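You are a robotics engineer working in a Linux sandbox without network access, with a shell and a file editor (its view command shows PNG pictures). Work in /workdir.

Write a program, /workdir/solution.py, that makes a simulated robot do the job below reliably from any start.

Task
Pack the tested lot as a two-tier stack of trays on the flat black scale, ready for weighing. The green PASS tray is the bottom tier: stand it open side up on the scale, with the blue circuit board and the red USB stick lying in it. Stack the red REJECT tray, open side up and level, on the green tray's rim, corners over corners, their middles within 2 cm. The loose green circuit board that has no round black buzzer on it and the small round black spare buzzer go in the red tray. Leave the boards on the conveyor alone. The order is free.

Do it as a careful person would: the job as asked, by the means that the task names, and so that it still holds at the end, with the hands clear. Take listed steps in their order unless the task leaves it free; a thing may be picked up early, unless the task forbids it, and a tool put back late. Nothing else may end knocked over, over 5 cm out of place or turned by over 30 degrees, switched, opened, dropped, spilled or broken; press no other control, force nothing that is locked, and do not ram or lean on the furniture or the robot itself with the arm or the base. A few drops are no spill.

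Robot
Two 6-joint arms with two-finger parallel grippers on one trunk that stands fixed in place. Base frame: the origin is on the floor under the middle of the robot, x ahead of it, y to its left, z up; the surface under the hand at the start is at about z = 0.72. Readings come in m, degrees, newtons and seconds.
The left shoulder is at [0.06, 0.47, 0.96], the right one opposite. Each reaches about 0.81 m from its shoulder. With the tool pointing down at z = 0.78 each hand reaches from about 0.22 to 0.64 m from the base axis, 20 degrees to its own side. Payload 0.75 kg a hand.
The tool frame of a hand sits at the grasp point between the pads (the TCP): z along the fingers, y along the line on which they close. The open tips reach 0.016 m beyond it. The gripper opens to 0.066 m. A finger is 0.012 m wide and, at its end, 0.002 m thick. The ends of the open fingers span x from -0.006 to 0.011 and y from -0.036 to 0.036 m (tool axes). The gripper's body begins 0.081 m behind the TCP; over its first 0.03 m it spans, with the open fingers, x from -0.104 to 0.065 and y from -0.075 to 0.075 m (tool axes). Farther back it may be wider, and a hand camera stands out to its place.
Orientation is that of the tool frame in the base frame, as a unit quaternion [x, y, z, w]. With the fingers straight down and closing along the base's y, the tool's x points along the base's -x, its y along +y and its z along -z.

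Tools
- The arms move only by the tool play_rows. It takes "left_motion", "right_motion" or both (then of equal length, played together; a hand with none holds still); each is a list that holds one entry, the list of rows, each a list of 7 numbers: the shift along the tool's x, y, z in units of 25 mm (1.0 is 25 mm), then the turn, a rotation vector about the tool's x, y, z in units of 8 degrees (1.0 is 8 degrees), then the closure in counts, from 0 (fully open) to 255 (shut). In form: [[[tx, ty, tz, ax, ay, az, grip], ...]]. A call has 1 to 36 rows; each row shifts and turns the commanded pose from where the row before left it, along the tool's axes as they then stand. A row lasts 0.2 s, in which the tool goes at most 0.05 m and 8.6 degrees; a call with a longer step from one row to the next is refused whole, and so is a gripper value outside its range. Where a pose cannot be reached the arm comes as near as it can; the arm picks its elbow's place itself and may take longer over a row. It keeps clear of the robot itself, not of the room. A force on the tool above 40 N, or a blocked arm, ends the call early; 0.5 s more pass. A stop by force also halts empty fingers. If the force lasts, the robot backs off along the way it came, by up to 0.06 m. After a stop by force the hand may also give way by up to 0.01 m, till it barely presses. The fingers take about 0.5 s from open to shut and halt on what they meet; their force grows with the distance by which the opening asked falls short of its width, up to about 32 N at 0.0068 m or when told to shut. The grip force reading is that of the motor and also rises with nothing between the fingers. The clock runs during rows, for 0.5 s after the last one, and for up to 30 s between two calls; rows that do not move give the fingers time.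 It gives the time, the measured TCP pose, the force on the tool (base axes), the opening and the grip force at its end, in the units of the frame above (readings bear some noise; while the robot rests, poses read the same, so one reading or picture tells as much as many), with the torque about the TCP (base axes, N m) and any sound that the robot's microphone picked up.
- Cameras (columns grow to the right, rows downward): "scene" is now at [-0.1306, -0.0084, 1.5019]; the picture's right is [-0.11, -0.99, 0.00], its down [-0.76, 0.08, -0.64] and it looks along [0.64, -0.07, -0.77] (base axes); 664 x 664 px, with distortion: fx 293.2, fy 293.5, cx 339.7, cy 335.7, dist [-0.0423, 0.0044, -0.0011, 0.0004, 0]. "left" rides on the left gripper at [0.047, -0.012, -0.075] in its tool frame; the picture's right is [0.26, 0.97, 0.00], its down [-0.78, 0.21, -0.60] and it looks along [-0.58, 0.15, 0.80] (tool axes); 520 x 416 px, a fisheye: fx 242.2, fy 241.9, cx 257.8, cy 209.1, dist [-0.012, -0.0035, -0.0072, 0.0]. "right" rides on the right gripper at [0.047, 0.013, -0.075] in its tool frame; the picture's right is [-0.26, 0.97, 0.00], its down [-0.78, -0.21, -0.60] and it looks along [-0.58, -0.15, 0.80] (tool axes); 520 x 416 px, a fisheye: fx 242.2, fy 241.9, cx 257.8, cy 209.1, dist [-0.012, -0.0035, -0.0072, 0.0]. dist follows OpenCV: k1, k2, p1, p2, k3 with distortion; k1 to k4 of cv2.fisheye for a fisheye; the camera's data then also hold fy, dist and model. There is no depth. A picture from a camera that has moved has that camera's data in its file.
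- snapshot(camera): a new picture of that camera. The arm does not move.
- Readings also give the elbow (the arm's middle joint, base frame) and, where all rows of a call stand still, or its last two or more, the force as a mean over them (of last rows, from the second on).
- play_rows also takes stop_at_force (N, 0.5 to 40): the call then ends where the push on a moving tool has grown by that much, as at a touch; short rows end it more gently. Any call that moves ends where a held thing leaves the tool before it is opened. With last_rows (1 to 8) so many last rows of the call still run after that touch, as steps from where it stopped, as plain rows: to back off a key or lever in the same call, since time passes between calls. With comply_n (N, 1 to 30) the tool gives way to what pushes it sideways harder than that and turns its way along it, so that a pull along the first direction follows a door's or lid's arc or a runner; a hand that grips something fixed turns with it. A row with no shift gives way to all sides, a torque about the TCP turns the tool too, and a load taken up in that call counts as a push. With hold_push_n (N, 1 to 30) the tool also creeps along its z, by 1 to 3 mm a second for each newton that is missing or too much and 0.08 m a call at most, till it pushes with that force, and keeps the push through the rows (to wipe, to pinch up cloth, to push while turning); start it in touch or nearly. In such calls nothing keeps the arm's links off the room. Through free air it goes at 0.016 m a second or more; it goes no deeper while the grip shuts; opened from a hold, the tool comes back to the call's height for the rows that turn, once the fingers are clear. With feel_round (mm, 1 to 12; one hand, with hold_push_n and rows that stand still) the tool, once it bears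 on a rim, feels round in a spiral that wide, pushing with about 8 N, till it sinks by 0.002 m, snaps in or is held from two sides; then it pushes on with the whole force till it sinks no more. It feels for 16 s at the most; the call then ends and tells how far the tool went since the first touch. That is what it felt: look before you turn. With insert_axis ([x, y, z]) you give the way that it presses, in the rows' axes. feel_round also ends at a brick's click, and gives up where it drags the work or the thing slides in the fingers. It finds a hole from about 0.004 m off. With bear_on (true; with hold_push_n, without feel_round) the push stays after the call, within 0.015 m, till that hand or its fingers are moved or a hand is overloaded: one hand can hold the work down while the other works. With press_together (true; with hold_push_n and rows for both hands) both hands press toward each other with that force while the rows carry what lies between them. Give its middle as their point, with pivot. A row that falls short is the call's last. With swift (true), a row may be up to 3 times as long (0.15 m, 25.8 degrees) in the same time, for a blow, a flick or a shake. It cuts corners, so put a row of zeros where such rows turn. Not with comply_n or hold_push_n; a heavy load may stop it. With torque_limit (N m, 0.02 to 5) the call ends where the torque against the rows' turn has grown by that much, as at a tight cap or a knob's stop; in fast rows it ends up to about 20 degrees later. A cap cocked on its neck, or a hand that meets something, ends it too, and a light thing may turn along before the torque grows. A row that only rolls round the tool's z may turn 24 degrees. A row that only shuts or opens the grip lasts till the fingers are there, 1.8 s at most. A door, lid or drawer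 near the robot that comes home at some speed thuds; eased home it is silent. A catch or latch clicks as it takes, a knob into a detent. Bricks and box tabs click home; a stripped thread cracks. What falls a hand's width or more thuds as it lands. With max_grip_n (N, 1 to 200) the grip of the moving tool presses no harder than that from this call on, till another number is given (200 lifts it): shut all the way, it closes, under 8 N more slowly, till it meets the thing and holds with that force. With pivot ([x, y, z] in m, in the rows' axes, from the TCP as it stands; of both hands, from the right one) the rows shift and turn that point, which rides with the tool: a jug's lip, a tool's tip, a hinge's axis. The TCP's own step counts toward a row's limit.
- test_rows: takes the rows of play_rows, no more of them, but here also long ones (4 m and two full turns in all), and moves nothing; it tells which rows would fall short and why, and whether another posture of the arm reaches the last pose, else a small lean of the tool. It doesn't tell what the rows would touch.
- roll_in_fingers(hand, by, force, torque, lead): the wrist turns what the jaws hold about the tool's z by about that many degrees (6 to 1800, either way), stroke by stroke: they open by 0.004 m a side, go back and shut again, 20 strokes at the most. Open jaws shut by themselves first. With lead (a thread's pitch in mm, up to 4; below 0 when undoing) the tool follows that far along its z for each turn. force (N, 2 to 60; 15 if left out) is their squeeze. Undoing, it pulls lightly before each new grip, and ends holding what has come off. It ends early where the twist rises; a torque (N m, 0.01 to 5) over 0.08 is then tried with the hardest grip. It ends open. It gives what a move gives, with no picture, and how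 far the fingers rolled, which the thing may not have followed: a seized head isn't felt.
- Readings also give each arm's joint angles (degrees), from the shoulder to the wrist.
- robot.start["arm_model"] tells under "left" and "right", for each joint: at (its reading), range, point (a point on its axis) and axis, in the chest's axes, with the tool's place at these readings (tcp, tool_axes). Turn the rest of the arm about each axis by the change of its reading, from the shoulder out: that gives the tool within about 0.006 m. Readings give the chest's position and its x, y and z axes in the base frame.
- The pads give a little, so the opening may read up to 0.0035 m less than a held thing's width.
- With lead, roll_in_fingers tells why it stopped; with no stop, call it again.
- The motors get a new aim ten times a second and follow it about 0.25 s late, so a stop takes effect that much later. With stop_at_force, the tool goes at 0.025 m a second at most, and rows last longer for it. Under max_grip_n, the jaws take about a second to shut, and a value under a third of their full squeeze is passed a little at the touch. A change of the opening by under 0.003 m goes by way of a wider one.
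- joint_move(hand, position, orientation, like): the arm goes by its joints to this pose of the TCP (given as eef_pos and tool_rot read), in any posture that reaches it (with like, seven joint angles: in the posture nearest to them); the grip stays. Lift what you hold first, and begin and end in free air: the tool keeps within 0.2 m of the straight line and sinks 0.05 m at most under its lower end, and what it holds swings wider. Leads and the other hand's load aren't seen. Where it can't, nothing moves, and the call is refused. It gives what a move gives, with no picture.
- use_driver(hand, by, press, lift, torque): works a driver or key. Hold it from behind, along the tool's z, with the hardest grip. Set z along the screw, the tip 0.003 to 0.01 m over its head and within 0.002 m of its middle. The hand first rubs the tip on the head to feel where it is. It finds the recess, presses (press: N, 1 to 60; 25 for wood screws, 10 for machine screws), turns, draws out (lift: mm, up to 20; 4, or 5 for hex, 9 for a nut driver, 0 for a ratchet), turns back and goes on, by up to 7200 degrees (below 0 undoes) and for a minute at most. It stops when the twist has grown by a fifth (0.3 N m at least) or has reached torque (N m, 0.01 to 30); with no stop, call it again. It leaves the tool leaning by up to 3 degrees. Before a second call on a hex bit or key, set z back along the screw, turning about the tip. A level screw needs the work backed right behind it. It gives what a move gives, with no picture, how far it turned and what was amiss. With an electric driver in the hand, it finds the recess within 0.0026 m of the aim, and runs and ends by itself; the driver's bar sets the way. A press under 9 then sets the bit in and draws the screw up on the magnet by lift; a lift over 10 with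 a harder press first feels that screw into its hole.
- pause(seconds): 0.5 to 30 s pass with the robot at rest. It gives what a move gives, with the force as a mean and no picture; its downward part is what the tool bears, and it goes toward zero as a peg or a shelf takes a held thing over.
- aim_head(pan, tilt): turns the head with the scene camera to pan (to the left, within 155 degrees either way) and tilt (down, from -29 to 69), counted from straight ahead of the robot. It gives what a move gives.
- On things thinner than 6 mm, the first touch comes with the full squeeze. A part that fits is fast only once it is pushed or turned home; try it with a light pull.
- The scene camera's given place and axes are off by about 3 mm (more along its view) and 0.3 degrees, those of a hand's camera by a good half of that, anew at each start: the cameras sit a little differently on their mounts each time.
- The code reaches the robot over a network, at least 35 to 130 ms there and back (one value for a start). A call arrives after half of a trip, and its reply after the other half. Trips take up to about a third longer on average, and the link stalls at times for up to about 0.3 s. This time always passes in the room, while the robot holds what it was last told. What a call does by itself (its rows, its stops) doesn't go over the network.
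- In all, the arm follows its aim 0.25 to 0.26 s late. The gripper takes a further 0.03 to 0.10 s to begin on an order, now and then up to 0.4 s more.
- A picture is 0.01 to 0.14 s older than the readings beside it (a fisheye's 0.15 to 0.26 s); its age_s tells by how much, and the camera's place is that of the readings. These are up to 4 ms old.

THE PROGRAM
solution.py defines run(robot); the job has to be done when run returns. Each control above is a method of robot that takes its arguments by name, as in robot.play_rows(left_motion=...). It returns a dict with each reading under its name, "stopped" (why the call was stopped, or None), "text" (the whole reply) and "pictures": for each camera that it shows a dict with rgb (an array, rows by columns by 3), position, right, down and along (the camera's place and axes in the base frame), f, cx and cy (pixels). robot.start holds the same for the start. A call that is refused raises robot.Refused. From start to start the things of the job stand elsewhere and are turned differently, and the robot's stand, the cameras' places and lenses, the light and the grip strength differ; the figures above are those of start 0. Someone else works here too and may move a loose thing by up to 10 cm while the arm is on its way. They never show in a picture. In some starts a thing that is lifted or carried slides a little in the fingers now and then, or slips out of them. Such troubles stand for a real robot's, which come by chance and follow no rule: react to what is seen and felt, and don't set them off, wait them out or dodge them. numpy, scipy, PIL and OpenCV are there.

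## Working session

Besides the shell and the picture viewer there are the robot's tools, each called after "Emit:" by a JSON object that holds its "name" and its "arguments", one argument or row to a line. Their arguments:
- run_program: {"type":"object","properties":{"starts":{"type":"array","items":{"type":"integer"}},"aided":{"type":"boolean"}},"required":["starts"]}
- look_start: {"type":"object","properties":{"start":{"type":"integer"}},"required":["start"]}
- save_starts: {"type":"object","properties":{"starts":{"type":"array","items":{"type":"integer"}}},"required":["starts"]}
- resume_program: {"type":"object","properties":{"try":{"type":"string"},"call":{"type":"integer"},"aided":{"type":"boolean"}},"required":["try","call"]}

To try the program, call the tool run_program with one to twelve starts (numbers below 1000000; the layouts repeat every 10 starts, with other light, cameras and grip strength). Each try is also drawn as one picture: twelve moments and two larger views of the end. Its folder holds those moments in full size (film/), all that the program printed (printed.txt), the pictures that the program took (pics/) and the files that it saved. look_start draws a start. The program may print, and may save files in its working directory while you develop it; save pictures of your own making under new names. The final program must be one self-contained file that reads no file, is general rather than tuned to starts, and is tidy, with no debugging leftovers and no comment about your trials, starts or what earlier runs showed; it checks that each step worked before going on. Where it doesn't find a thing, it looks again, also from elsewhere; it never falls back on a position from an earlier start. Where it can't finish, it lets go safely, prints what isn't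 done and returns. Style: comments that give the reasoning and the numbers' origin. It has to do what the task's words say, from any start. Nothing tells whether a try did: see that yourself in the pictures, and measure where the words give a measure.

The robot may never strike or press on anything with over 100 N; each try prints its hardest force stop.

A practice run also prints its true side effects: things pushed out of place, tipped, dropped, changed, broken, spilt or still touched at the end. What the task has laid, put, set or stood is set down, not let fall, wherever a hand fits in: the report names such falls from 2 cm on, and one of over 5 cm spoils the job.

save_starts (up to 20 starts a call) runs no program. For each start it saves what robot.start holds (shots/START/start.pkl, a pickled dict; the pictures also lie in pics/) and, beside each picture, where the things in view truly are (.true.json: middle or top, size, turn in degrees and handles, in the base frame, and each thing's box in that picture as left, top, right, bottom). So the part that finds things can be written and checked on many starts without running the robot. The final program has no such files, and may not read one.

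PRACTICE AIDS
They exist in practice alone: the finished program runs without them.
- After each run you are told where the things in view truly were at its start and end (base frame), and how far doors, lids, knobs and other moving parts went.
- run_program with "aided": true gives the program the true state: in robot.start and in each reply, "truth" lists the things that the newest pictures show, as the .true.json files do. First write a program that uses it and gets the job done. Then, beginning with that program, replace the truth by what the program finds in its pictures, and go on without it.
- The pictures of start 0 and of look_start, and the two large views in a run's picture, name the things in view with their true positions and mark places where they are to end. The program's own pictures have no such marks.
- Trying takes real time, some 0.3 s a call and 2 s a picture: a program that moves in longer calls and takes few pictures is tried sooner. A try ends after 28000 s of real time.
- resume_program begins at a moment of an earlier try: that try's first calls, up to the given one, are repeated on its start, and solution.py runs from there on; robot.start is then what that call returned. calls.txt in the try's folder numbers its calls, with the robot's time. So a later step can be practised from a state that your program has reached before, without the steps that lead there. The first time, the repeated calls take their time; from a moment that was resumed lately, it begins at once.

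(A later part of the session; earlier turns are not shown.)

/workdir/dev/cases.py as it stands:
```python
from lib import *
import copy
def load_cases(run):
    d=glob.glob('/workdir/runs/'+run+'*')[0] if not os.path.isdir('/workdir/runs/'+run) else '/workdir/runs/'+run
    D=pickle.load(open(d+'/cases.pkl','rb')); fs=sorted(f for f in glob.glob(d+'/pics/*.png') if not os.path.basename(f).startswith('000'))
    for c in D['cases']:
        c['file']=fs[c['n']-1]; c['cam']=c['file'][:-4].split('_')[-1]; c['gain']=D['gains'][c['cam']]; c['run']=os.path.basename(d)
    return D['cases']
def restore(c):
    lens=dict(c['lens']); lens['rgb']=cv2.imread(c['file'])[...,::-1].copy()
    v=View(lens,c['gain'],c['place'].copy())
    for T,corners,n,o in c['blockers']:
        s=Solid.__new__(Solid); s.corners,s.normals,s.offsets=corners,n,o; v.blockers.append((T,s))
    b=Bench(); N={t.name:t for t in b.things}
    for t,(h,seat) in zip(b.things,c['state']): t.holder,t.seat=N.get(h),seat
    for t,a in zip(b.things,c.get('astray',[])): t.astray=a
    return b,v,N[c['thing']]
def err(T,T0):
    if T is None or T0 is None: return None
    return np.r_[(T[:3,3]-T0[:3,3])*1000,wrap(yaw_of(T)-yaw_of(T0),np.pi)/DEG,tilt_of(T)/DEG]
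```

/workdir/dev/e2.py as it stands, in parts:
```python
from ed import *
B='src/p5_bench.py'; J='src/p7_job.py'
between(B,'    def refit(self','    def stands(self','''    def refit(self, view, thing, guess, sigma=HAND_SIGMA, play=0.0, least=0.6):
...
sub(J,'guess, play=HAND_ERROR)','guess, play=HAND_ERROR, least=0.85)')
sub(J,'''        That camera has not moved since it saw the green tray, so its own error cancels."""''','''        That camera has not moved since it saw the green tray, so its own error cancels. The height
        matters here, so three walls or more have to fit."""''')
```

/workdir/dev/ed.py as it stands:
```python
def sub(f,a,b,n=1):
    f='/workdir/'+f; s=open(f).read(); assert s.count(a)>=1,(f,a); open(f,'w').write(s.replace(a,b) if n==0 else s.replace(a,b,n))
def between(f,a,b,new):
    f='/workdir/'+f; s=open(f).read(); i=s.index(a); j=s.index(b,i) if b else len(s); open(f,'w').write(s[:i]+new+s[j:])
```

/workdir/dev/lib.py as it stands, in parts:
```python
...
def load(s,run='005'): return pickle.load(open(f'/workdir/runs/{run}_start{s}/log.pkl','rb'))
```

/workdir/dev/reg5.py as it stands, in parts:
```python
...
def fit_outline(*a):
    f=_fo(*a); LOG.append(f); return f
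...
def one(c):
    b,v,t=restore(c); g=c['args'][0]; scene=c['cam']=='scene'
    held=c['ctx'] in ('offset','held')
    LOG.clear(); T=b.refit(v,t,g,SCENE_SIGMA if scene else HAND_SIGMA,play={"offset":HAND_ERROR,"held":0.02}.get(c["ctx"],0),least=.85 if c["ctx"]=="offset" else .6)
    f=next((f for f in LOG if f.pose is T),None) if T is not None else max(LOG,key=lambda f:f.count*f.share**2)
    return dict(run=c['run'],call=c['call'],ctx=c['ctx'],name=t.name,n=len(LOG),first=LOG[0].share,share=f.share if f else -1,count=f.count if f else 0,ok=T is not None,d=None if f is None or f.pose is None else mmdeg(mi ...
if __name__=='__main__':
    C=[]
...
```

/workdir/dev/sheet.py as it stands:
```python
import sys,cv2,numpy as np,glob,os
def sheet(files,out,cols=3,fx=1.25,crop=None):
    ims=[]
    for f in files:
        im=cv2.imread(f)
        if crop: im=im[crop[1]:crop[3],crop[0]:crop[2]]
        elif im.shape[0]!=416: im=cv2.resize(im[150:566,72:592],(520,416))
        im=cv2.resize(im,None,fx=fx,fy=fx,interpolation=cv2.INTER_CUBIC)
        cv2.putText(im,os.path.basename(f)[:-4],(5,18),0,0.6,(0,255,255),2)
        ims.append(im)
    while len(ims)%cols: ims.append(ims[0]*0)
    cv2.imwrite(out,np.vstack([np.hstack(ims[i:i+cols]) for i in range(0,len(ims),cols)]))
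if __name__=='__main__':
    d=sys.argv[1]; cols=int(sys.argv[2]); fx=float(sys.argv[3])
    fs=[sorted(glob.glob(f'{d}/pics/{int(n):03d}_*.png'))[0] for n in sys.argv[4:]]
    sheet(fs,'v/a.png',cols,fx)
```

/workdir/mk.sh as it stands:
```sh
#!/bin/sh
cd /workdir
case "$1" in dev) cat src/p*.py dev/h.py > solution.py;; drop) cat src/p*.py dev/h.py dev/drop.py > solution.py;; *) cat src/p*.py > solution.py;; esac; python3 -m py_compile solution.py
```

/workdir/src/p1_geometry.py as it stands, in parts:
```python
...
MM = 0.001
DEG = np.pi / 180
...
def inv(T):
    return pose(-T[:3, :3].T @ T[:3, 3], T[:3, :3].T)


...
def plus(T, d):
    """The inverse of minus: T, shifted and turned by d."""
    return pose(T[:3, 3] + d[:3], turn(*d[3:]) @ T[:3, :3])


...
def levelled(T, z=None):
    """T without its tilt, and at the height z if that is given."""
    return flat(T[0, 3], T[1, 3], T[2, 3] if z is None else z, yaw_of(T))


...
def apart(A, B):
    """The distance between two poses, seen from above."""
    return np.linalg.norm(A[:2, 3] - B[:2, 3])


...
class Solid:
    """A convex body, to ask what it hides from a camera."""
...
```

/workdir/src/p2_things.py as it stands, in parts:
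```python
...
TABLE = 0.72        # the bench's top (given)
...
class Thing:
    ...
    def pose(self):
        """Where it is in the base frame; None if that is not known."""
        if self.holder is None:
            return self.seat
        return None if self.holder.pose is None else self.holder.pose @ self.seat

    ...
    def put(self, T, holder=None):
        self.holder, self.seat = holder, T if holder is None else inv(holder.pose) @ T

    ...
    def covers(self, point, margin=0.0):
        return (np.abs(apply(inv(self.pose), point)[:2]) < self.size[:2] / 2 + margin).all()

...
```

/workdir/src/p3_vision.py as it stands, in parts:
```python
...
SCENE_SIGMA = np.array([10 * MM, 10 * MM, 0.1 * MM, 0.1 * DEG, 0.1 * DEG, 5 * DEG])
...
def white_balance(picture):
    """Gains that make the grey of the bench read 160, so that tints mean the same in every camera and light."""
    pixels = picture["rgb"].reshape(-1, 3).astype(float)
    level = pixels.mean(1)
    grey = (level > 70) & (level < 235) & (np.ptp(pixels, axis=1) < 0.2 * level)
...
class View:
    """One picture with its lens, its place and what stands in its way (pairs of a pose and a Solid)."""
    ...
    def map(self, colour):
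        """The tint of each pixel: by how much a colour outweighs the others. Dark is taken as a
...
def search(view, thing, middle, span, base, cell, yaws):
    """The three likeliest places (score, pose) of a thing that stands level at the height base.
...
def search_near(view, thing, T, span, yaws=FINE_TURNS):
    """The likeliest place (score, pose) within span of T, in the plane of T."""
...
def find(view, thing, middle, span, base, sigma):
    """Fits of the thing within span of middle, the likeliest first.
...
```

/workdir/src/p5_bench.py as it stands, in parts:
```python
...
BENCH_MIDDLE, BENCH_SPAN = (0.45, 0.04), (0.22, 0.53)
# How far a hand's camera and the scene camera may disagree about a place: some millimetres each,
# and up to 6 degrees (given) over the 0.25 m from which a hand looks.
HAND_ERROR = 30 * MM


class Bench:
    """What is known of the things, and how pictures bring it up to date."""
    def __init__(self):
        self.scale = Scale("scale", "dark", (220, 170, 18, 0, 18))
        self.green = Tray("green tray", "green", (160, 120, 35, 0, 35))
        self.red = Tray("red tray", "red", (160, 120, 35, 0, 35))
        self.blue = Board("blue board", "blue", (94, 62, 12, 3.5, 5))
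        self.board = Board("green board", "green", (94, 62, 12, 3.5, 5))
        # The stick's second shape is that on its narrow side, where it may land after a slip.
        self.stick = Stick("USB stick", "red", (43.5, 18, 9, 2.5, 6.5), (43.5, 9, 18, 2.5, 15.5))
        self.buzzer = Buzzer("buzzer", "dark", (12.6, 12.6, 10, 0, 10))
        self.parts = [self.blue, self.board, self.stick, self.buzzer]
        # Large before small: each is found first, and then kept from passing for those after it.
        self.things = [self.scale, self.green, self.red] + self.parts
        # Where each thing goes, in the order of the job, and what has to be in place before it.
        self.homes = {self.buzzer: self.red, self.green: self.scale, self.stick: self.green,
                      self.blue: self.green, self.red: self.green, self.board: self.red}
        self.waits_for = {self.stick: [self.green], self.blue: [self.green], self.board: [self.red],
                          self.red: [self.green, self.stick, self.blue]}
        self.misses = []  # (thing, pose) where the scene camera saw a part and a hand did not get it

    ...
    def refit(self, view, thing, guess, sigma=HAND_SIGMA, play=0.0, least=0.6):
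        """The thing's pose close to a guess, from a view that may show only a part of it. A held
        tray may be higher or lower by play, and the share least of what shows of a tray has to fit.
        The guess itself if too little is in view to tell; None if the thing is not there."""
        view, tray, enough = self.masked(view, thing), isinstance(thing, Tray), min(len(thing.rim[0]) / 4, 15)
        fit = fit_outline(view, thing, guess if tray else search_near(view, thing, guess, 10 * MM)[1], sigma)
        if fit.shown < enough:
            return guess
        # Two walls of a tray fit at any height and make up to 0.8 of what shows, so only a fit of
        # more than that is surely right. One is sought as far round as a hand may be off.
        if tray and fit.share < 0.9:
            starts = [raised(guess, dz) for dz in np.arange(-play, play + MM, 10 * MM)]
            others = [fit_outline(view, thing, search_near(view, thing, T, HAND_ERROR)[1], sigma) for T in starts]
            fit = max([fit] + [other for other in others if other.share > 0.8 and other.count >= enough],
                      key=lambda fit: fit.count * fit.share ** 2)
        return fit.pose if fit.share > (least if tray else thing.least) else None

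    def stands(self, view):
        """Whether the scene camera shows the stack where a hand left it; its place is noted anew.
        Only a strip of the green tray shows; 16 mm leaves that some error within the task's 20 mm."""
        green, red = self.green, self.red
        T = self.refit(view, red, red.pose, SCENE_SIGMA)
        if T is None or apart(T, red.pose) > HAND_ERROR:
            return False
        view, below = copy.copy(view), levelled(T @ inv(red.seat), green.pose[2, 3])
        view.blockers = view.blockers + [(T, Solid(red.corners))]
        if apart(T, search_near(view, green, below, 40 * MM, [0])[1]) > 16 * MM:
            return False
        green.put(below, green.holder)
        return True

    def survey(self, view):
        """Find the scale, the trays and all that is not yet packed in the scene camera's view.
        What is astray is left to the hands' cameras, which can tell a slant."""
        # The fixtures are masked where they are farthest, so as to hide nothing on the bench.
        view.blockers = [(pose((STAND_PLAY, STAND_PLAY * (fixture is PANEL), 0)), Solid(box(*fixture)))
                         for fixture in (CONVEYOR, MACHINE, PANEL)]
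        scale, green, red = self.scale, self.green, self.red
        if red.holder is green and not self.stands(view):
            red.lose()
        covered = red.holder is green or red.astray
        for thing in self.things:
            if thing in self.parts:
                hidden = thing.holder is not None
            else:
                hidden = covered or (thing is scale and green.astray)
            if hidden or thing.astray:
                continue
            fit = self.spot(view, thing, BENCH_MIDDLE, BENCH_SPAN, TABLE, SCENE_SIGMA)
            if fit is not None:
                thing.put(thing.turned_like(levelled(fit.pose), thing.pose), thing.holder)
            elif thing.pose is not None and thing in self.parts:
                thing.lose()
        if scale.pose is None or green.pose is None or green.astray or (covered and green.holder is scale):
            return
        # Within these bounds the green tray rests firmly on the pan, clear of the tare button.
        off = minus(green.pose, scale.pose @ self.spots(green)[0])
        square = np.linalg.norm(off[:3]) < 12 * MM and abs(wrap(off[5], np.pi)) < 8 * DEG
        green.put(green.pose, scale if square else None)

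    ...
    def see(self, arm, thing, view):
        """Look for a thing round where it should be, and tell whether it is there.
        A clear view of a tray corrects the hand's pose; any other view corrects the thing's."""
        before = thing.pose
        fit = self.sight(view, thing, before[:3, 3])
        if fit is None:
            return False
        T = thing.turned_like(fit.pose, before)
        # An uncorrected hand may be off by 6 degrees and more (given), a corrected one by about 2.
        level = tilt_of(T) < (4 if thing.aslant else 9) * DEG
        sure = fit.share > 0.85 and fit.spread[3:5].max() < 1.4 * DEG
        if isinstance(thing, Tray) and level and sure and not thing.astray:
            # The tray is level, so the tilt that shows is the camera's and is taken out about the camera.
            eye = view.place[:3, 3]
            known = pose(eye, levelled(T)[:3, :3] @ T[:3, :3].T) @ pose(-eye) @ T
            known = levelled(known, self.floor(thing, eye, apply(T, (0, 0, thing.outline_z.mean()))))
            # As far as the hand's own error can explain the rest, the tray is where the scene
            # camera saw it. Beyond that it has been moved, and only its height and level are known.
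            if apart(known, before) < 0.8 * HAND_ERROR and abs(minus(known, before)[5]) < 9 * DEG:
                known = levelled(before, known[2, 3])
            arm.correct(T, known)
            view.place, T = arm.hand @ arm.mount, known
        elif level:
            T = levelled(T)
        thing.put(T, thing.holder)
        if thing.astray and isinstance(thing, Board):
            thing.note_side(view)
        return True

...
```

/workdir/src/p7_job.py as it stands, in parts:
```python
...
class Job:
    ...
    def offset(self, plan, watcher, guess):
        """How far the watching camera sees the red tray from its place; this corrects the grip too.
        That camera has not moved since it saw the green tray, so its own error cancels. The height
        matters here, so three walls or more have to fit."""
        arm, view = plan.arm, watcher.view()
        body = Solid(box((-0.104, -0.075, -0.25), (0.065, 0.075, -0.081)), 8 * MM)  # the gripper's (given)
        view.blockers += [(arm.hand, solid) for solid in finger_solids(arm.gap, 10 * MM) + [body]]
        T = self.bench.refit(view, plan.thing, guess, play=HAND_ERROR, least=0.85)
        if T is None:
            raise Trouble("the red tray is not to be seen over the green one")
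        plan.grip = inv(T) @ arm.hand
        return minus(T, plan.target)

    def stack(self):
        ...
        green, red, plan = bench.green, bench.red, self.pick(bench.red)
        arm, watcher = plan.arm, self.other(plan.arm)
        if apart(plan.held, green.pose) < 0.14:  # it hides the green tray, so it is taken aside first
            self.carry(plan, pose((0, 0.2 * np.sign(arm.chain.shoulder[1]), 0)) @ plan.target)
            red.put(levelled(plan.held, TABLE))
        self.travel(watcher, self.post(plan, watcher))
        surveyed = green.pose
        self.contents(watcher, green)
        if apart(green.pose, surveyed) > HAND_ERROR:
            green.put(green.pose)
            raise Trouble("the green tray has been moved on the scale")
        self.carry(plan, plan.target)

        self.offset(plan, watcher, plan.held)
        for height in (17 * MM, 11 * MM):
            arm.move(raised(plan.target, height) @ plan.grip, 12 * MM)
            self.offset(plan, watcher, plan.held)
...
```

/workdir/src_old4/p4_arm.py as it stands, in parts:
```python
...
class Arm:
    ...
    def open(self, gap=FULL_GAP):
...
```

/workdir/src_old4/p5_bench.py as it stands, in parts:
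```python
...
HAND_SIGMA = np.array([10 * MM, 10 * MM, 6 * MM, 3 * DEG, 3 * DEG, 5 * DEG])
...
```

```bash
cd /workdir/dev && cat > reg6.py <<'E'
from cases import *
from multiprocessing import Pool
def st(c):
    out=[]
    rng=np.random.default_rng(c['call'])
    for k in range(4):
        b,v,t=restore(c)
        if k: b.green.put(plus(b.green.pose,np.r_[rng.uniform(-15,15,2)*MM,0,0,0,rng.uniform(-3,3)*DEG]),b.green.holder)
        out.append(b.stands(v))
    b,v,t=restore(c)
    T=b.refit(v,b.red,b.red.pose,SCENE_SIGMA); d=None
    if T is not None:
        w=copy.copy(v); w.blockers=v.blockers+[(T,Solid(b.red.corners))]
        s,U=search_near(w,b.green,levelled(T@inv(b.red.seat),b.green.pose[2,3]),40*MM,[0]); d=(U-T)[:2,3]*1000
    R,G=c['truth']['red tray'],c['truth']['green tray']
    return '%s %d %s d %s s %.2f true %s'%(c['run'],c['call'],''.join('+' if o else '-' for o in out),d,s,((G-R)[:2,3]*1000).round())
if __name__=='__main__':
    S=[]
    for g in sys.argv[1:]:
      for d in sorted(glob.glob('/workdir/runs/'+g+'*')):
        S+=[c for c in load_cases(os.path.basename(d)) if c['cam']=='scene' and c['kind']=='refit'][:2]
    with Pool(2) as p: print('\n'.join(p.map(st,S,1)))
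E
python3 reg6.py 014 015 016 017 018 020
```

```text
014_start62 459 ++++ d [-0.3 -0.9] s 0.42 true [-1. -1.]
014_start62 465 ++++ d [-0.3 -0.9] s 0.43 true [-1. -1.]
014_start63 414 ++++ d [-1.3 -1.4] s 0.35 true [-1. -1.]
014_start63 437 ++++ d [-1.3 -1.4] s 0.34 true [-1. -1.]
014_start64 288 ---- d [28.5 31. ] s 0.38 true [28. 31.]
014_start64 292 ---- d [28.4 31.1] s 0.38 true [28. 31.]
014_start65 265 ++++ d [ 0.7 -1.2] s 0.38 true [ 1. -1.]
014_start65 289 ++++ d [ 0.7 -4.2] s 0.34 true [ 1. -1.]
015_start61 383 ++++ d [2.5 1.7] s 0.25 true [-1.  2.]
015_start61 415 ++++ d [2.5 1.7] s 0.26 true [-1.  2.]
015_start66 262 ++++ d [ 0.  -2.1] s 0.45 true [ 0. -2.]
015_start66 286 ++++ d [ 0.1 -5.1] s 0.30 true [ 1. -1.]
015_start67 320 ++++ d [-0.3 -2. ] s 0.45 true [ 0. -1.]
015_start67 346 ++++ d [-0.3 -2. ] s 0.44 true [ 0. -1.]
015_start69 353 ++++ d [ 2.8 -2.1] s 0.35 true [ 0. -1.]
015_start69 378 ++++ d [2.8 3.9] s 0.30 true [1. 4.]
016_start70 193 ++++ d [-0.4 -1.5] s 0.32 true [-1. -1.]
016_start70 228 ++++ d [-0.7 -2.7] s 0.32 true [-1. -1.]
016_start71 173 ++++ d [0.4 2.3] s 0.29 true [0. 0.]
016_start71 214 ++++ d [1.3 1.9] s 0.30 true [0. 0.]
016_start72 198 ++++ d [1.2 0.1] s 0.32 true [-1.  1.]
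016_start72 242 ++++ d [1.  1.1] s 0.31 true [-1.  1.]
016_start73 226 ++++ d [-0.8 -1.5] s 0.45 true [-1. -1.]
016_start73 263 ++++ d [-1.  -0.4] s 0.45 true [-1. -1.]
016_start74 186 ++++ d [3.8 0.2] s 0.35 true [1. 1.]
016_start74 221 ++++ d [1.8 0.2] s 0.35 true [1. 0.]
016_start75 185 ++++ d [ 0.7 -0.7] s 0.32 true [ 2. -1.]
016_start75 220 ++++ d [-0.5 -0.6] s 0.32 true [ 2. -1.]
016_start76 202 ++++ d [ 3.  -0.6] s 0.47 true [0. 0.]
016_start76 239 ++++ d [1.  0.9] s 0.46 true [0. 0.]
016_start77 188 ++++ d [-1.6 -5.2] s 0.39 true [-1. -2.]
016_start77 226 ++++ d [-3.8 -2.6] s 0.41 true [-1. -2.]
016_start78 194 ++++ d [1.4 0.9] s 0.47 true [1. 1.]
016_start78 228 ++++ d [0.5 0.9] s 0.44 true [1. 1.]
016_start79 189 ++++ d [ 4.4 -1.4] s 0.34 true [2. 0.]
016_start79 224 ++++ d [ 2.3 -2.1] s 0.32 true [1. 0.]
017_start60 313 ++++ d [-0.3 -1.1] s 0.35 true [ 0. -1.]
017_start60 339 ++++ d [-0.3 -1.1] s 0.35 true [ 0. -1.]
017_start63 400 ++++ d [ 2.2 -1.4] s 0.45 true [ 0. -1.]
017_start63 424 ++++ d [ 2.2 -1.4] s 0.45 true [ 0. -2.]
017_start68 296 ++++ d [ 0.2 -4.8] s 0.45 true [ 0. -2.]
017_start68 321 ++++ d [ 0.2 -1.8] s 0.45 true [ 0. -2.]
017_start69 322 ++++ d [ 2.2 -1.7] s 0.33 true [-1. -2.]
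017_start69 347 ++++ d [ 2.1 -4.7] s 0.30 true [-1. -2.]
018_start62 354 ++++ d [2.  0.6] s 0.29 true [-1.  2.]
018_start62 381 ++++ d [2.  0.6] s 0.30 true [-1.  2.]
018_start63 323 ++++ d [-0.3 -2.4] s 0.45 true [ 0. -2.]
018_start63 348 ++++ d [-0.2 -2.5] s 0.45 true [ 0. -2.]
020_start1236 199 ++-+ d [ 0.4 -1.4] s 0.34 true [ 0. -1.]
020_start1238 188 ++++ d [ 0.2 -1.1] s 0.45 true [ 0. -1.]
020_start1238 223 ++++ d [ 1.7 -0.6] s 0.45 true [ 0. -1.]
```

```bash
cd /workdir && grep -h "TRUE MOVE" runs/01[0-6]*/log.txt runs/020*/log.txt | grep tray | python3 -c "
import sys,re,numpy as np
o=[]
for l in sys.stdin:
    v=np.array(re.search(r'tray \[(.*?)\]',l).group(1).split(),float)
    if abs(v[2])<2: o.append(round(np.linalg.norm(v[:2])))
print(sorted(o))"
```

```text
[4, 4, 4, 5, 6, 6, 6, 8, 9, 9, 9, 10, 10, 11, 13, 13, 15, 15, 15, 15, 30, 30, 30, 61, 64, 90]
```

```bash
cd /workdir/dev && cat > e3.py <<'E'
from ed import *
B='src/p5_bench.py'; J='src/p7_job.py'
sub(B,'''# How far a hand's camera and the scene camera may disagree about a place: some millimetres each,
# and up to 6 degrees (given) over the 0.25 m from which a hand looks.
HAND_ERROR = 30 * MM
''','''# How far a hand's camera and the scene camera may disagree about a place: the scene camera is off
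# by up to 10 mm on the bench, and a hand by up to 15 mm once its tilt is taken out (measured).
HAND_ERROR = 25 * MM
''')
sub(B,'< 0.8 * HAND_ERROR and','< HAND_ERROR and')
sub(B,'''        covered = red.holder is green or red.astray
''','''        covered = red.holder is green or (red.astray and green.pose is not None and green.covers(red.pose[:3, 3], 0.08))
''')
sub(J,'play=HAND_ERROR, least','play=30 * MM, least')
sub(J,'''        if apart(green.pose, surveyed) > HAND_ERROR:''','''        if apart(green.pose, surveyed) >= HAND_ERROR:''')
E
python3 e3.py; sed -i 's/"offset":HAND_ERROR/"offset":0.03/' reg5.py; python3 reg5.py 014 015 016 017 018 020 | grep -v True; awk 'length>120' ../src/p*.py; cat > t3.py <<'E'
from lib import *
def loadp(f):
    d=json.load(open(f[:-4]+'.json')); d['rgb']=cv2.imread(f)[...,::-1].copy(); return d
for run,ns in [('019_start1236',(203,206,208,210)),('019_start1236',(296,300,302,304)),('019_start1236',(388,390,392,394)),('019_start1238',(194,198,200,202))]:
    P=lambda n: loadp(f'/workdir/runs/{run}/pics/{n:03d}_left.png')
    gain=white_balance(P(0)); b=Bench(); v=View(P(ns[0]),gain)
    f=find(v,b.green,(v.place[0,3],v.place[1,3]-0.07),(0.13,0.13),TABLE+0.018,HAND_SIGMA)[0]; Gv=inv(v.place)@f.pose
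    print(run,ns[0],'green share',f.share,f.spread[3:5]/DEG)
    for n in ns[1:]:
        v=View(P(n),gain); G=v.place@Gv; out=[]
        for d in [(0,0,20),(15,15,30),(-15,15,30),(0,25,40)]:
            T=b.refit(v,b.red,G@pose(np.array(d)*MM+(0,0,.035)),play=0.03,least=.85)
            out.append(None if T is None else ((inv(G)@T)[:3,3]*1000-(0,0,35)).round())
        print('  ',n,*out)
E
python3 t3.py
```

```text
scene 86 share pct [ 86.  89.  94. 100.] too little 0
offset 141 share pct [100. 100. 100. 100.] too little 0
home 100 share pct [ 58.  68.  97. 100.] too little 4
    014_start60 424 green tray first 0.41 -> 0.68 26 False [ 7.5 12.8  2.2  0.  -0.  -0.4] None
    015_start68 70 red tray first 0.24 -> 0.58 7 False [ 27.3  25.2  -0.6  -0.1   0.2 -15.4] None
held 43 share pct [58. 63. 76. 90.] too little 6
    014_start61 412 green tray first 0.58 -> 0.58 14 False [ 2.1  0.   0.4  0.3 -0.1 -0.4] None
last 120 share pct [ 48.  70.  86. 100.] too little 0
    015_start68 356 red tray first 0.55 -> 0.54 29 False [  6.4 -12.8   0.   -0.   -0.1   0.4] None
    015_start69 162 green tray first 0.48 -> 0.48 26 False [ 0.8 -9.9  1.3 -0.9 -0.2  0.3] None
    017_start69 95 green tray first 0.31 -> 0.79 53 False [36.6 -5.4 -6.3  0.7  2.1 -0.3] None
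019_start1236 203 green share 1.0 [0.6 1. ]
   206 [ 5. 30. 19.] [ 5. 30. 19.] [ 5. 30. 19.] [ 5. 30. 19.]
   208 [-0. 22. 35.] [-0. 22. 35.] [-0. 22. 35.] [-0. 22. 36.]
   210 [ 1.  4. 53.] [ 1.  4. 53.] [ 1.  4. 53.] [ 1.  4. 53.]
019_start1236 296 green share 1.0 [0.6 0.9]
   300 [ 8. 32. 20.] [ 8. 32. 20.] [ 8. 32. 20.] [ 8. 32. 20.]
   302 [-1. 26. 39.] [-1. 26. 39.] [-1. 26. 39.] [-1. 26. 39.]
   304 [-3.  4. 39.] [-3.  4. 39.] [-3.  4. 39.] [-2.  4. 39.]
019_start1236 388 green share 1.0 [0.6 0.9]
   390 [ 6. 29. 19.] [ 6. 30. 19.] [ 6. 29. 19.] [ 6. 30. 19.]
   392 [-3. 23. 35.] [-3. 23. 35.] [-3. 23. 35.] [-3. 22. 35.]
   394 [-2. 15. 36.] [-2. 15. 36.] [-2. 15. 36.] [-2. 15. 36.]
019_start1238 194 green share 1.0 [1.  1.7]
   198 [-8. 35. 15.] [-8. 35. 15.] [-8. 35. 15.] [-8. 35. 15.]
   200 [ 2. 26. 33.] [ 2. 25. 33.] [ 2. 26. 33.] [ 2. 25. 35.]
   202 [ 1.  4. 33.] [ 1.  4. 33.] [ 1.  4. 33.] [ 1.  4. 33.]
```

```bash
cd /workdir && python3 dev/sheet.py runs/019_start1238 3 1.0 194 198 317 && python3 - <<'E'
import pickle,numpy as np
R=pickle.load(open('/workdir/dev/piv.pkl','rb'))
w=[r for r in R if r['h']>0.99]
print(len(w),np.sort([round(r['spread'],1) for r in w]),np.sort([round(r['d'][2]) for r in w]),np.sort([round(r['d'][0]) for r in w]))
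E
```

```text
83 [0.6 0.6 0.6 0.6 0.6 0.6 0.6 0.6 0.6 0.6 0.6 0.6 0.6 0.6 0.6 0.6 0.6 0.6
 0.6 0.6 0.6 0.6 0.6 0.6 0.6 0.6 0.6 0.6 0.6 0.6 0.6 0.6 0.6 0.6 0.6 0.6
 0.6 0.6 0.6 0.7 0.7 0.7 0.7 0.7 0.7 0.7 0.7 0.7 0.7 0.7 0.7 0.7 0.8 0.8
 0.8 0.8 0.8 0.9 0.9 0.9 0.9 0.9 0.9 0.9 0.9 0.9 0.9 0.9 0.9 0.9 0.9 0.9
 0.9 0.9 0.9 0.9 0.9 0.9 0.9 0.9 1.  1.  1. ] [ 0  0  0  0  0  0  0  0  0  1  1  1  1  1  1  1  1  1  1  1  1  1  1  1
  1  1  1  1  1  1  2  2  2  2  2  2  2  2  2  2  3  3  3  3  3  3  3  3
  3  3  3  3  4  4  4  4  4  4  4  5  5  5  5  5  5  6  6  6  6  6  6  7
  7  7  8  8  9 10 10 10 11 11 19] [ 0  0  0  0  0  0  0  0  0  0  0  0  0  1  1  1  1  1  1  1  1  1  1  1
  1  1  1  1  1  1  1  1  1  1  2  2  2  2  2  2  3  3  3  3  3  3  4  4
  4  4  4  4  4  4  5  5  5  5  5  6  7  7  7  7  7  7  7  8  8  8  9  9
 10 11 11 11 11 13 13 14 17 17 26]
```

View /workdir/v/a.png

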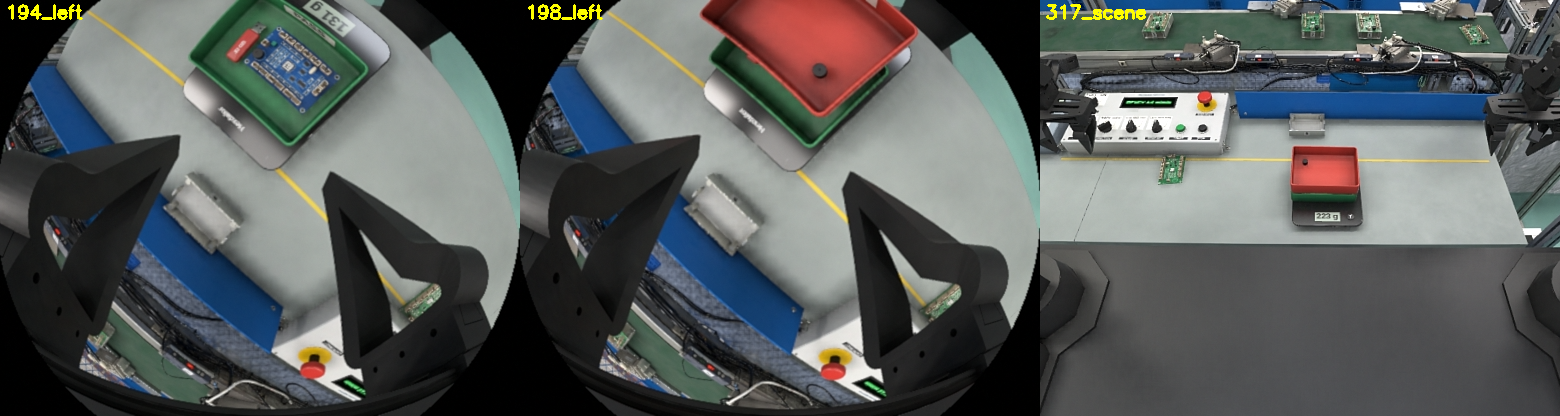

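```bash
cd /workdir/dev && cat > e4.py <<'E'
from ed import *
B='src/p5_bench.py'; J='src/p7_job.py'
sub(B,'''# How far a hand's camera and the scene camera may disagree about a place: the scene camera is off
# by up to 10 mm on the bench, and a hand by up to 15 mm once its tilt is taken out (measured).
HAND_ERROR = 25 * MM
''','''# How far a hand's camera and the scene camera may disagree about a place. The scene camera is off
# by up to 10 mm on the bench, and a hand by up to 15 mm (measured). A tilt of the hand that has
# not been taken out adds as much again: 6 degrees (given) over the 0.25 m from which it looks.
LEVEL_ERROR, TILTED_ERROR = 25 * MM, 50 * MM
''')
sub(B,'''            others = [fit_outline(view, thing, search_near(view, thing, T, HAND_ERROR)[1], sigma) for T in starts]''',
'''            others = [fit_outline(view, thing, search_near(view, thing, T, TILTED_ERROR)[1], sigma) for T in starts]''')
sub(B,'apart(T, red.pose) > HAND_ERROR','apart(T, red.pose) > TILTED_ERROR')
sub(B,'apart(known, before) < HAND_ERROR','apart(known, before) < LEVEL_ERROR')
sub(B,'fit.spread[3:5].max() < 1.4 * DEG','fit.spread[3:5].max() < 2 * DEG')
sub(J,'apart(green.pose, surveyed) >= HAND_ERROR','apart(green.pose, surveyed) > TILTED_ERROR')
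E
python3 e4.py; grep -n HAND_ERROR ../src/*; awk 'length>120' ../src/p*.py; python3 reg5.py 014 015 016 017 018 020 | grep -v "last\|True.*\[ *-\?[0-4]\.[0-9]* *-\?[0-4]\."; python3 reg6.py 014 015 016 017 018 020 | grep -v '++++'; python3 t3.py | head -4; cd ..; ./mk.sh dev
```

```text
scene 86 share pct [ 86.  89.  94. 100.] too little 0
    020_start1236 199 red tray first 0.52 -> 1.00 108 True [ 21.8 -10.6   0.    0.    0.    1.8] [ 7.2  6.2 -0.  -0.1  0. ]
offset 141 share pct [100. 100. 100. 100.] too little 0
    014_start64 228 red tray first 0.65 -> 1.00 75 True [  6.3   0.6 -21.2  -0.4  -0.1   0.2] [ 8.9 -3.5 -1.  -0.3  0.2]
    014_start64 230 red tray first 0.64 -> 1.00 76 True [  6.2   0.6 -21.5  -0.8  -0.    0.3] [ 9.  -3.7 -1.3 -0.1  0.8]
    014_start64 237 red tray first 0.62 -> 1.00 74 True [  7.9   0.8 -17.6   0.   -0.4  -0.4] [ 9.7 -3.9  0.2  0.2  2.1]
    014_start64 244 red tray first 0.65 -> 1.00 74 True [  7.8   1.9 -15.    1.4  -0.5  -0.2] [ 9.6 -3.3  2.2  0.2  3. ]
    014_start64 251 red tray first 0.63 -> 1.00 72 True [  5.1   0.2 -16.9   0.3  -0.2   0.4] [ 9.6 -3.5 -0.  -0.   2. ]
    014_start64 265 red tray first 0.66 -> 1.00 72 True [  6.6   0.9 -14.2   0.9  -0.1  -0.8] [ 9.9 -3.6  2.2  0.2  2.4]
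    020_start1236 173 red tray first 0.25 -> 1.00 63 True [-23.3  12.5  -2.4  -0.1   0.9   0.9] [-14.5  17.3   0.1  -1.7   1.4]
home 100 share pct [ 24.  68.  97. 100.] too little 4
    014_start60 424 green tray first 0.41 -> 0.68 26 False [ 7.5 12.8  2.2  0.  -0.  -0.4] None
    015_start68 70 red tray first 0.24 -> 0.24 8 False [ 4.5 -0.1 -0.1 -0.   0.2 -0.3] None
    016_start78 214 red tray first 0.90 -> 1.00 39 True [-2.3 -7.  -1.7 -0.2  0.2 -1.8] [ 6.3 -5.6 -1.7 -1.8  0.3]
held 43 share pct [58. 63. 76. 90.] too little 6
    014_start61 412 green tray first 0.58 -> 0.58 14 False [ 2.1  0.   0.4  0.3 -0.1 -0.4] None
    014_start65 61 green tray first 0.59 -> 0.96 23 True [ -3.7 -12.  -20.7  -0.    0.3  -0. ] [  6.7 -14.5  -0.3  -0.6   0.3]
    014_start63 105 green tray first 0.83 -> 0.83 67 True [ 7.   6.8 -2.4 -1.7  1.1  0.3] [10.6  7.8 13.3 -0.5 11.7]
    014_start63 112 green tray first 0.85 -> 0.88 70 True [ 7.   6.7 -2.6 -1.7  0.9  0.4] [10.6  7.9 13.3 -0.4 11.8]
    014_start63 119 green tray first 0.64 -> 0.86 69 True [ 7.6  6.8 -2.3 -1.7  0.8  0.5] [11.1  7.9 13.3 -0.3 11.7]
    014_start63 126 green tray first 0.86 -> 0.86 70 True [ 7.   6.7 -2.2 -1.8  0.6  0.6] [10.5  7.8 13.5 -0.2 11.7]
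    014_start63 133 green tray first 0.89 -> 0.89 72 True [ 6.9  6.9 -2.4 -1.6  0.8  0.6] [10.3  8.  13.3 -0.2 11.6]
    014_start63 140 green tray first 0.85 -> 0.85 69 True [ 7.1  6.8 -2.8 -2.2  0.5  0.6] [10.8  8.  13.1 -0.4 12.1]
    015_start68 356 red tray first 0.55 -> 0.54 29 False [  6.4 -12.8   0.   -0.   -0.1   0.4] None
    015_start69 162 green tray first 0.48 -> 0.48 26 False [ 0.8 -9.9  1.3 -0.9 -0.2  0.3] None
    016_start73 59 green tray first 0.84 -> 0.84 68 True [-5.1 -0.  -1.9  1.  -0.8  0.4] [-12.2 -15.7  -1.9   5.4   1.3]
    017_start69 95 green tray first 0.31 -> 0.79 53 False [36.7 -5.4 -6.4  0.8  2.  -0.3] None
    017_start69 105 green tray first 0.76 -> 0.76 64 True [ 9.6 -0.6 -3.3  2.3  2.8 -0.8] [ 4.8  6.8 -1.7 -0.   3.6]
    020_start1236 53 green tray first 0.30 -> 0.99 71 True [35.6  2.4  0.5 -1.   0.4 -0.5] [16.8  7.7  0.5 -1.4  1.1]
014_start64 288 ---- d [28.5 31. ] s 0.38 true [28. 31.]
014_start64 292 ---- d [28.4 31.1] s 0.38 true [28. 31.]
019_start1236 203 green share 1.0 [0.6 1. ]
   206 [ 5. 30. 19.] [ 5. 30. 19.] [ 5. 30. 19.] [ 5. 30. 19.]
   208 [-0. 22. 35.] [-0. 22. 35.] [-0. 22. 35.] [-0. 22. 36.]
   210 [ 1.  4. 53.] [ 1.  4. 53.] [ 1.  4. 53.] [ 1.  4. 53.]
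```

Emit:
{"name": "run_program", "arguments": {
  "starts": [1236,1238,80,81,82,83,84,85,86,87,88,89],
  "aided": true
}}

```text
start 1236: the program ran to its end; ended at 456 s after 226 calls; force stops 0; side effects: none; picture: runs/021_start1236/film.png
truly, at the start (base frame, m): pass tray middle [0.383, 0.231, 0.737], turned 100.0 degrees; kitchen scale pan top [0.428, 0.041, 0.738], turned -90.0 degrees; circuit board middle [0.546, 0.221, 0.727], turned 145.0 degrees; pass tray top [0.383, 0.231, 0.723], turned 100.0 degrees; usb stick middle [0.52, -0.351, 0.724], turned -8.0 degrees; reject tray middle [0.377, -0.272, 0.737], turned -90.0 degrees; circuit board without a buzzer middle [0.473, 0.396, 0.726], turned -7.0 degrees; reject tray top [0.377, -0.272, 0.723], turned -90.0 degrees; spare buzzer middle [0.526, -0.144, 0.725], turned 100.0 degrees; kitchen scale tare button middle [0.324, -0.014, 0.739], slid to -0.0 (shut 0.0, open 0.002); black stop button middle [0.6, 0.33, 0.779], slid to -0.0 (shut 0.0, open 0.005); kitchen scale middle [0.41, 0.041, 0.729], turned -90.0 degrees; green start button middle [0.6, 0.39, 0.779], slid to -0.0 (shut 0.0, open 0.005); red emergency stop middle [0.695, 0.335, 0.799], slid to 0.0 (shut 0.0, open 0.008); station selector middle [0.6, 0.455, 0.784], turned to 60.0 degrees (shut 0.0, open 120.0); number five board carrier middle [0.63, 0.091, 0.733], turned 0.0 degrees
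truly, at the end (base frame, m): pass tray middle [0.413, 0.034, 0.755], turned 89.0 degrees; kitchen scale pan top [0.428, 0.041, 0.738], turned -90.0 degrees; pass tray top [0.413, 0.034, 0.741], turned 89.0 degrees; usb stick middle [0.408, -0.008, 0.746], turned -4.0 degrees; reject tray middle [0.413, 0.036, 0.79], turned -90.0 degrees; circuit board without a buzzer middle [0.419, 0.047, 0.783], turned 0.0 degrees; reject tray top [0.413, 0.036, 0.776], turned -90.0 degrees; spare buzzer middle [0.447, -0.01, 0.782], turned 70.0 degrees; station selector middle [0.6, 0.455, 0.784], turned to 60.0 degrees (shut 0.0, open 120.0); green start button middle [0.6, 0.39, 0.779], slid to -0.0 (shut 0.0, open 0.005); speed dial middle [0.6, 0.525, 0.784], turned to 60.0 degrees (shut 0.0, open 120.0); black stop button middle [0.6, 0.33, 0.779], slid to -0.0 (shut 0.0, open 0.005); kitchen scale tare button middle [0.324, -0.014, 0.739], slid to -0.0 (shut 0.0, open 0.002); red emergency stop middle [0.695, 0.335, 0.799], slid to 0.0 (shut 0.0, open 0.008)
truly, parts that move: kitchen scale tare button slides from 0 (shut) to 2 (open) mm: -0 at the start, -0 to -0 on the way, -0 at the end; black stop button slides from 0 (shut) to 5 (open) mm: -0 at the start, -0 to -0 on the way, -0 at the end; green start button slides from 0 (shut) to 5 (open) mm: -0 at the start, -0 to -0 on the way, -0 at the end; red emergency stop slides from 0 (shut) to 8 (open) mm: 0 at the start, 0 to 0 on the way, 0 at the end; station selector turns from 0 (shut) to 120 (open) degrees: 60 at the start, 60 to 60 on the way, 60 at the end; speed dial turns from 0 (shut) to 120 (open) degrees: 60 at the start, 60 to 60 on the way, 60 at the end; direction switch turns from 0 (shut) to 90 (open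) degrees: 90 at the start, 90 to 90 on the way, 90 at the end; main switch turns from 0 (shut) to 90 (open) degrees: 90 at the start, 90 to 90 on the way, 90 at the end

start 1238: the program ran to its end; ended at 444 s after 221 calls; force stops 0; side effects: none; picture: runs/021_start1238/film.png
truly, at the start (base frame, m): pass tray middle [0.298, 0.158, 0.737], turned 100.0 degrees; kitchen scale pan top [0.407, -0.05, 0.738], turned -90.0 degrees; circuit board middle [0.483, 0.155, 0.727], turned 113.0 degrees; pass tray top [0.298, 0.158, 0.723], turned 100.0 degrees; usb stick middle [0.465, -0.292, 0.724], turned -174.0 degrees; reject tray middle [0.299, -0.365, 0.737], turned -90.0 degrees; circuit board without a buzzer middle [0.455, 0.359, 0.726], turned -85.0 degrees; reject tray top [0.299, -0.365, 0.723], turned -90.0 degrees; spare buzzer middle [0.537, -0.135, 0.725], turned 171.0 degrees; kitchen scale tare button middle [0.303, -0.105, 0.739], slid to -0.0 (shut 0.0, open 0.002); kitchen scale middle [0.389, -0.05, 0.729], turned -90.0 degrees; number five board carrier middle [0.609, 0.0, 0.733], turned 0.0 degrees; black stop button middle [0.55, 0.28, 0.779], slid to -0.0 (shut 0.0, open 0.005); right cylinder cable middle [0.732, -0.241, 0.851]; right switch lead middle [0.724, -0.283, 0.853]; right amplifier lead middle [0.736, -0.107, 0.814]
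truly, at the end (base frame, m): pass tray middle [0.39, -0.047, 0.755], turned 89.0 degrees; kitchen scale pan top [0.407, -0.05, 0.738], turned -90.0 degrees; pass tray top [0.39, -0.047, 0.741], turned 89.0 degrees; reject tray middle [0.389, -0.047, 0.79], turned 90.0 degrees; circuit board without a buzzer middle [0.39, -0.058, 0.783], turned -180.0 degrees; reject tray top [0.389, -0.047, 0.776], turned 90.0 degrees; spare buzzer middle [0.419, 0.001, 0.782], turned -98.0 degrees; speed dial middle [0.55, 0.475, 0.784], turned to 60.0 degrees (shut 0.0, open 120.0); station selector middle [0.55, 0.405, 0.784], turned to 60.0 degrees (shut 0.0, open 120.0); direction switch middle [0.55, 0.545, 0.784], turned to 90.0 degrees (shut 0.0, open 90.0); green start button middle [0.55, 0.34, 0.779], slid to -0.0 (shut 0.0, open 0.005); black stop button middle [0.55, 0.28, 0.779], slid to -0.0 (shut 0.0, open 0.005); kitchen scale tare button middle [0.303, -0.105, 0.739], slid to -0.0 (shut 0.0, open 0.002); red emergency stop middle [0.645, 0.285, 0.799], slid to 0.0 (shut 0.0, open 0.008); kitchen scale middle [0.389, -0.05, 0.729], turned -90.0 degrees; blue spot switch middle [0.645, 0.615, 0.784], turned to 90.0 degrees (shut 0.0, open 90.0)
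truly, parts that move: kitchen scale tare button slides from 0 (shut) to 2 (open) mm: -0 at the start, -0 to -0 on the way, -0 at the end; black stop button slides from 0 (shut) to 5 (open) mm: -0 at the start, -0 to -0 on the way, -0 at the end; station selector turns from 0 (shut) to 120 (open) degrees: 60 at the start, 60 to 60 on the way, 60 at the end; speed dial turns from 0 (shut) to 120 (open) degrees: 60 at the start, 60 to 60 on the way, 60 at the end; green start button slides from 0 (shut) to 5 (open) mm: -0 at the start, -0 to -0 on the way, -0 at the end; direction switch turns from 0 (shut) to 90 (open) degrees: 90 at the start, 90 to 90 on the way, 90 at the end; main switch turns from 0 (shut) to 90 (open) degrees: 90 at the start, 90 to 90 on the way, 90 at the end; right near clamp jaw slides from 0 (shut) to 60 (open) mm: 0.3 at the start, 0.3 to 0.3 on the way, 0.3 at the end

start 80: the program ran to its end; ended at 486 s after 250 calls; force stops 0; side effects: none; picture: runs/021_start80/film.png
truly, at the start (base frame, m): pass tray middle [0.38, 0.102, 0.737], turned -90.0 degrees; kitchen scale pan top [0.428, -0.098, 0.738], turned -90.0 degrees; circuit board middle [0.546, 0.141, 0.727], turned -89.0 degrees; pass tray top [0.38, 0.102, 0.723], turned -90.0 degrees; usb stick middle [0.474, -0.226, 0.724], turned 5.0 degrees; reject tray middle [0.378, -0.402, 0.737], turned -90.0 degrees; circuit board without a buzzer middle [0.337, 0.368, 0.726], turned -82.0 degrees; reject tray top [0.378, -0.402, 0.723], turned -90.0 degrees; spare buzzer middle [0.612, -0.239, 0.725], turned -11.0 degrees; kitchen scale tare button middle [0.324, -0.153, 0.739], slid to -0.0 (shut 0.0, open 0.002); kitchen scale middle [0.41,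 -0.098, 0.729], turned -90.0 degrees; right switch lead middle [0.774, -0.233, 0.853]; number five board carrier middle [0.63, -0.048, 0.733], turned 0.0 degrees; right cylinder cable middle [0.782, -0.191, 0.851]; right fibre loop middle [0.79, -0.29, 0.829]; right second amplifier lead middle [0.792, -0.384, 0.822]
truly, at the end (base frame, m): pass tray middle [0.422, -0.091, 0.755], turned -88.0 degrees; kitchen scale pan top [0.428, -0.098, 0.738], turned -90.0 degrees; pass tray top [0.422, -0.091, 0.741], turned -88.0 degrees; reject tray middle [0.42, -0.093, 0.79], turned 92.0 degrees; circuit board without a buzzer middle [0.425, -0.114, 0.783], turned 2.0 degrees; reject tray top [0.42, -0.093, 0.776], turned 92.0 degrees; spare buzzer middle [0.391, -0.054, 0.782], turned 114.0 degrees; kitchen scale tare button middle [0.324, -0.153, 0.739], slid to -0.0 (shut 0.0, open 0.002); station selector middle [0.6, 0.455, 0.784], turned to 60.0 degrees (shut 0.0, open 120.0); green start button middle [0.6, 0.39, 0.779], slid to -0.0 (shut 0.0, open 0.005); speed dial middle [0.6, 0.525, 0.784], turned to 60.0 degrees (shut 0.0, open 120.0); black stop button middle [0.6, 0.33, 0.779], slid to -0.0 (shut 0.0, open 0.005); direction switch middle [0.6, 0.595, 0.784], turned to 90.0 degrees (shut 0.0, open 90.0); kitchen scale middle [0.41, -0.098, 0.729], turned -90.0 degrees; red emergency stop middle [0.695, 0.335, 0.799], slid to 0.0 (shut 0.0, open 0.008)
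truly, parts that move: kitchen scale tare button slides from 0 (shut) to 2 (open) mm: -0 at the start, -0 to -0 on the way, -0 at the end; station selector turns from 0 (shut) to 120 (open) degrees: 60 at the start, 60 to 60 on the way, 60 at the end; green start button slides from 0 (shut) to 5 (open) mm: -0 at the start, -0 to -0 on the way, -0 at the end; speed dial turns from 0 (shut) to 120 (open) degrees: 60 at the start, 60 to 60 on the way, 60 at the end; black stop button slides from 0 (shut) to 5 (open) mm: -0 at the start, -0 to -0 on the way, -0 at the end; direction switch turns from 0 (shut) to 90 (open) degrees: 90 at the start, 90 to 90 on the way, 90 at the end; red emergency stop slides from 0 (shut) to 8 (open) mm: 0 at the start, 0 to 0 on the way, 0 at the end; main switch turns from 0 (shut) to 90 (open) degrees: 90 at the start, 90 to 90 on the way, 90 at the end

start 81: the program ran to its end; ended at 501 s after 242 calls; force stops 0; side effects: none; picture: runs/021_start81/film.png
truly, at the start (base frame, m): pass tray middle [0.354, 0.275, 0.737], turned -91.0 degrees; kitchen scale pan top [0.428, 0.056, 0.738], turned -90.0 degrees; circuit board middle [0.486, 0.192, 0.727], turned 86.0 degrees; pass tray top [0.354, 0.275, 0.723], turned -91.0 degrees; usb stick middle [0.46, -0.325, 0.724], turned -70.0 degrees; reject tray middle [0.35, -0.175, 0.737], turned -90.0 degrees; circuit board without a buzzer middle [0.341, 0.479, 0.726], turned 156.0 degrees; reject tray top [0.35, -0.175, 0.723], turned -90.0 degrees; black stop button middle [0.6, 0.33, 0.779], slid to -0.0 (shut 0.0, open 0.005); green start button middle [0.6, 0.39, 0.779], slid to -0.0 (shut 0.0, open 0.005); kitchen scale tare button middle [0.324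, 0.001, 0.739], slid to -0.0 (shut 0.0, open 0.002); station selector middle [0.6, 0.455, 0.784], turned to 60.0 degrees (shut 0.0, open 120.0); red emergency stop middle [0.695, 0.335, 0.799], slid to 0.0 (shut 0.0, open 0.008); kitchen scale middle [0.41, 0.056, 0.729], turned -90.0 degrees; speed dial middle [0.6, 0.525, 0.784], turned to 60.0 degrees (shut 0.0, open 120.0); number five board carrier middle [0.63, 0.106, 0.733], turned 0.0 degrees
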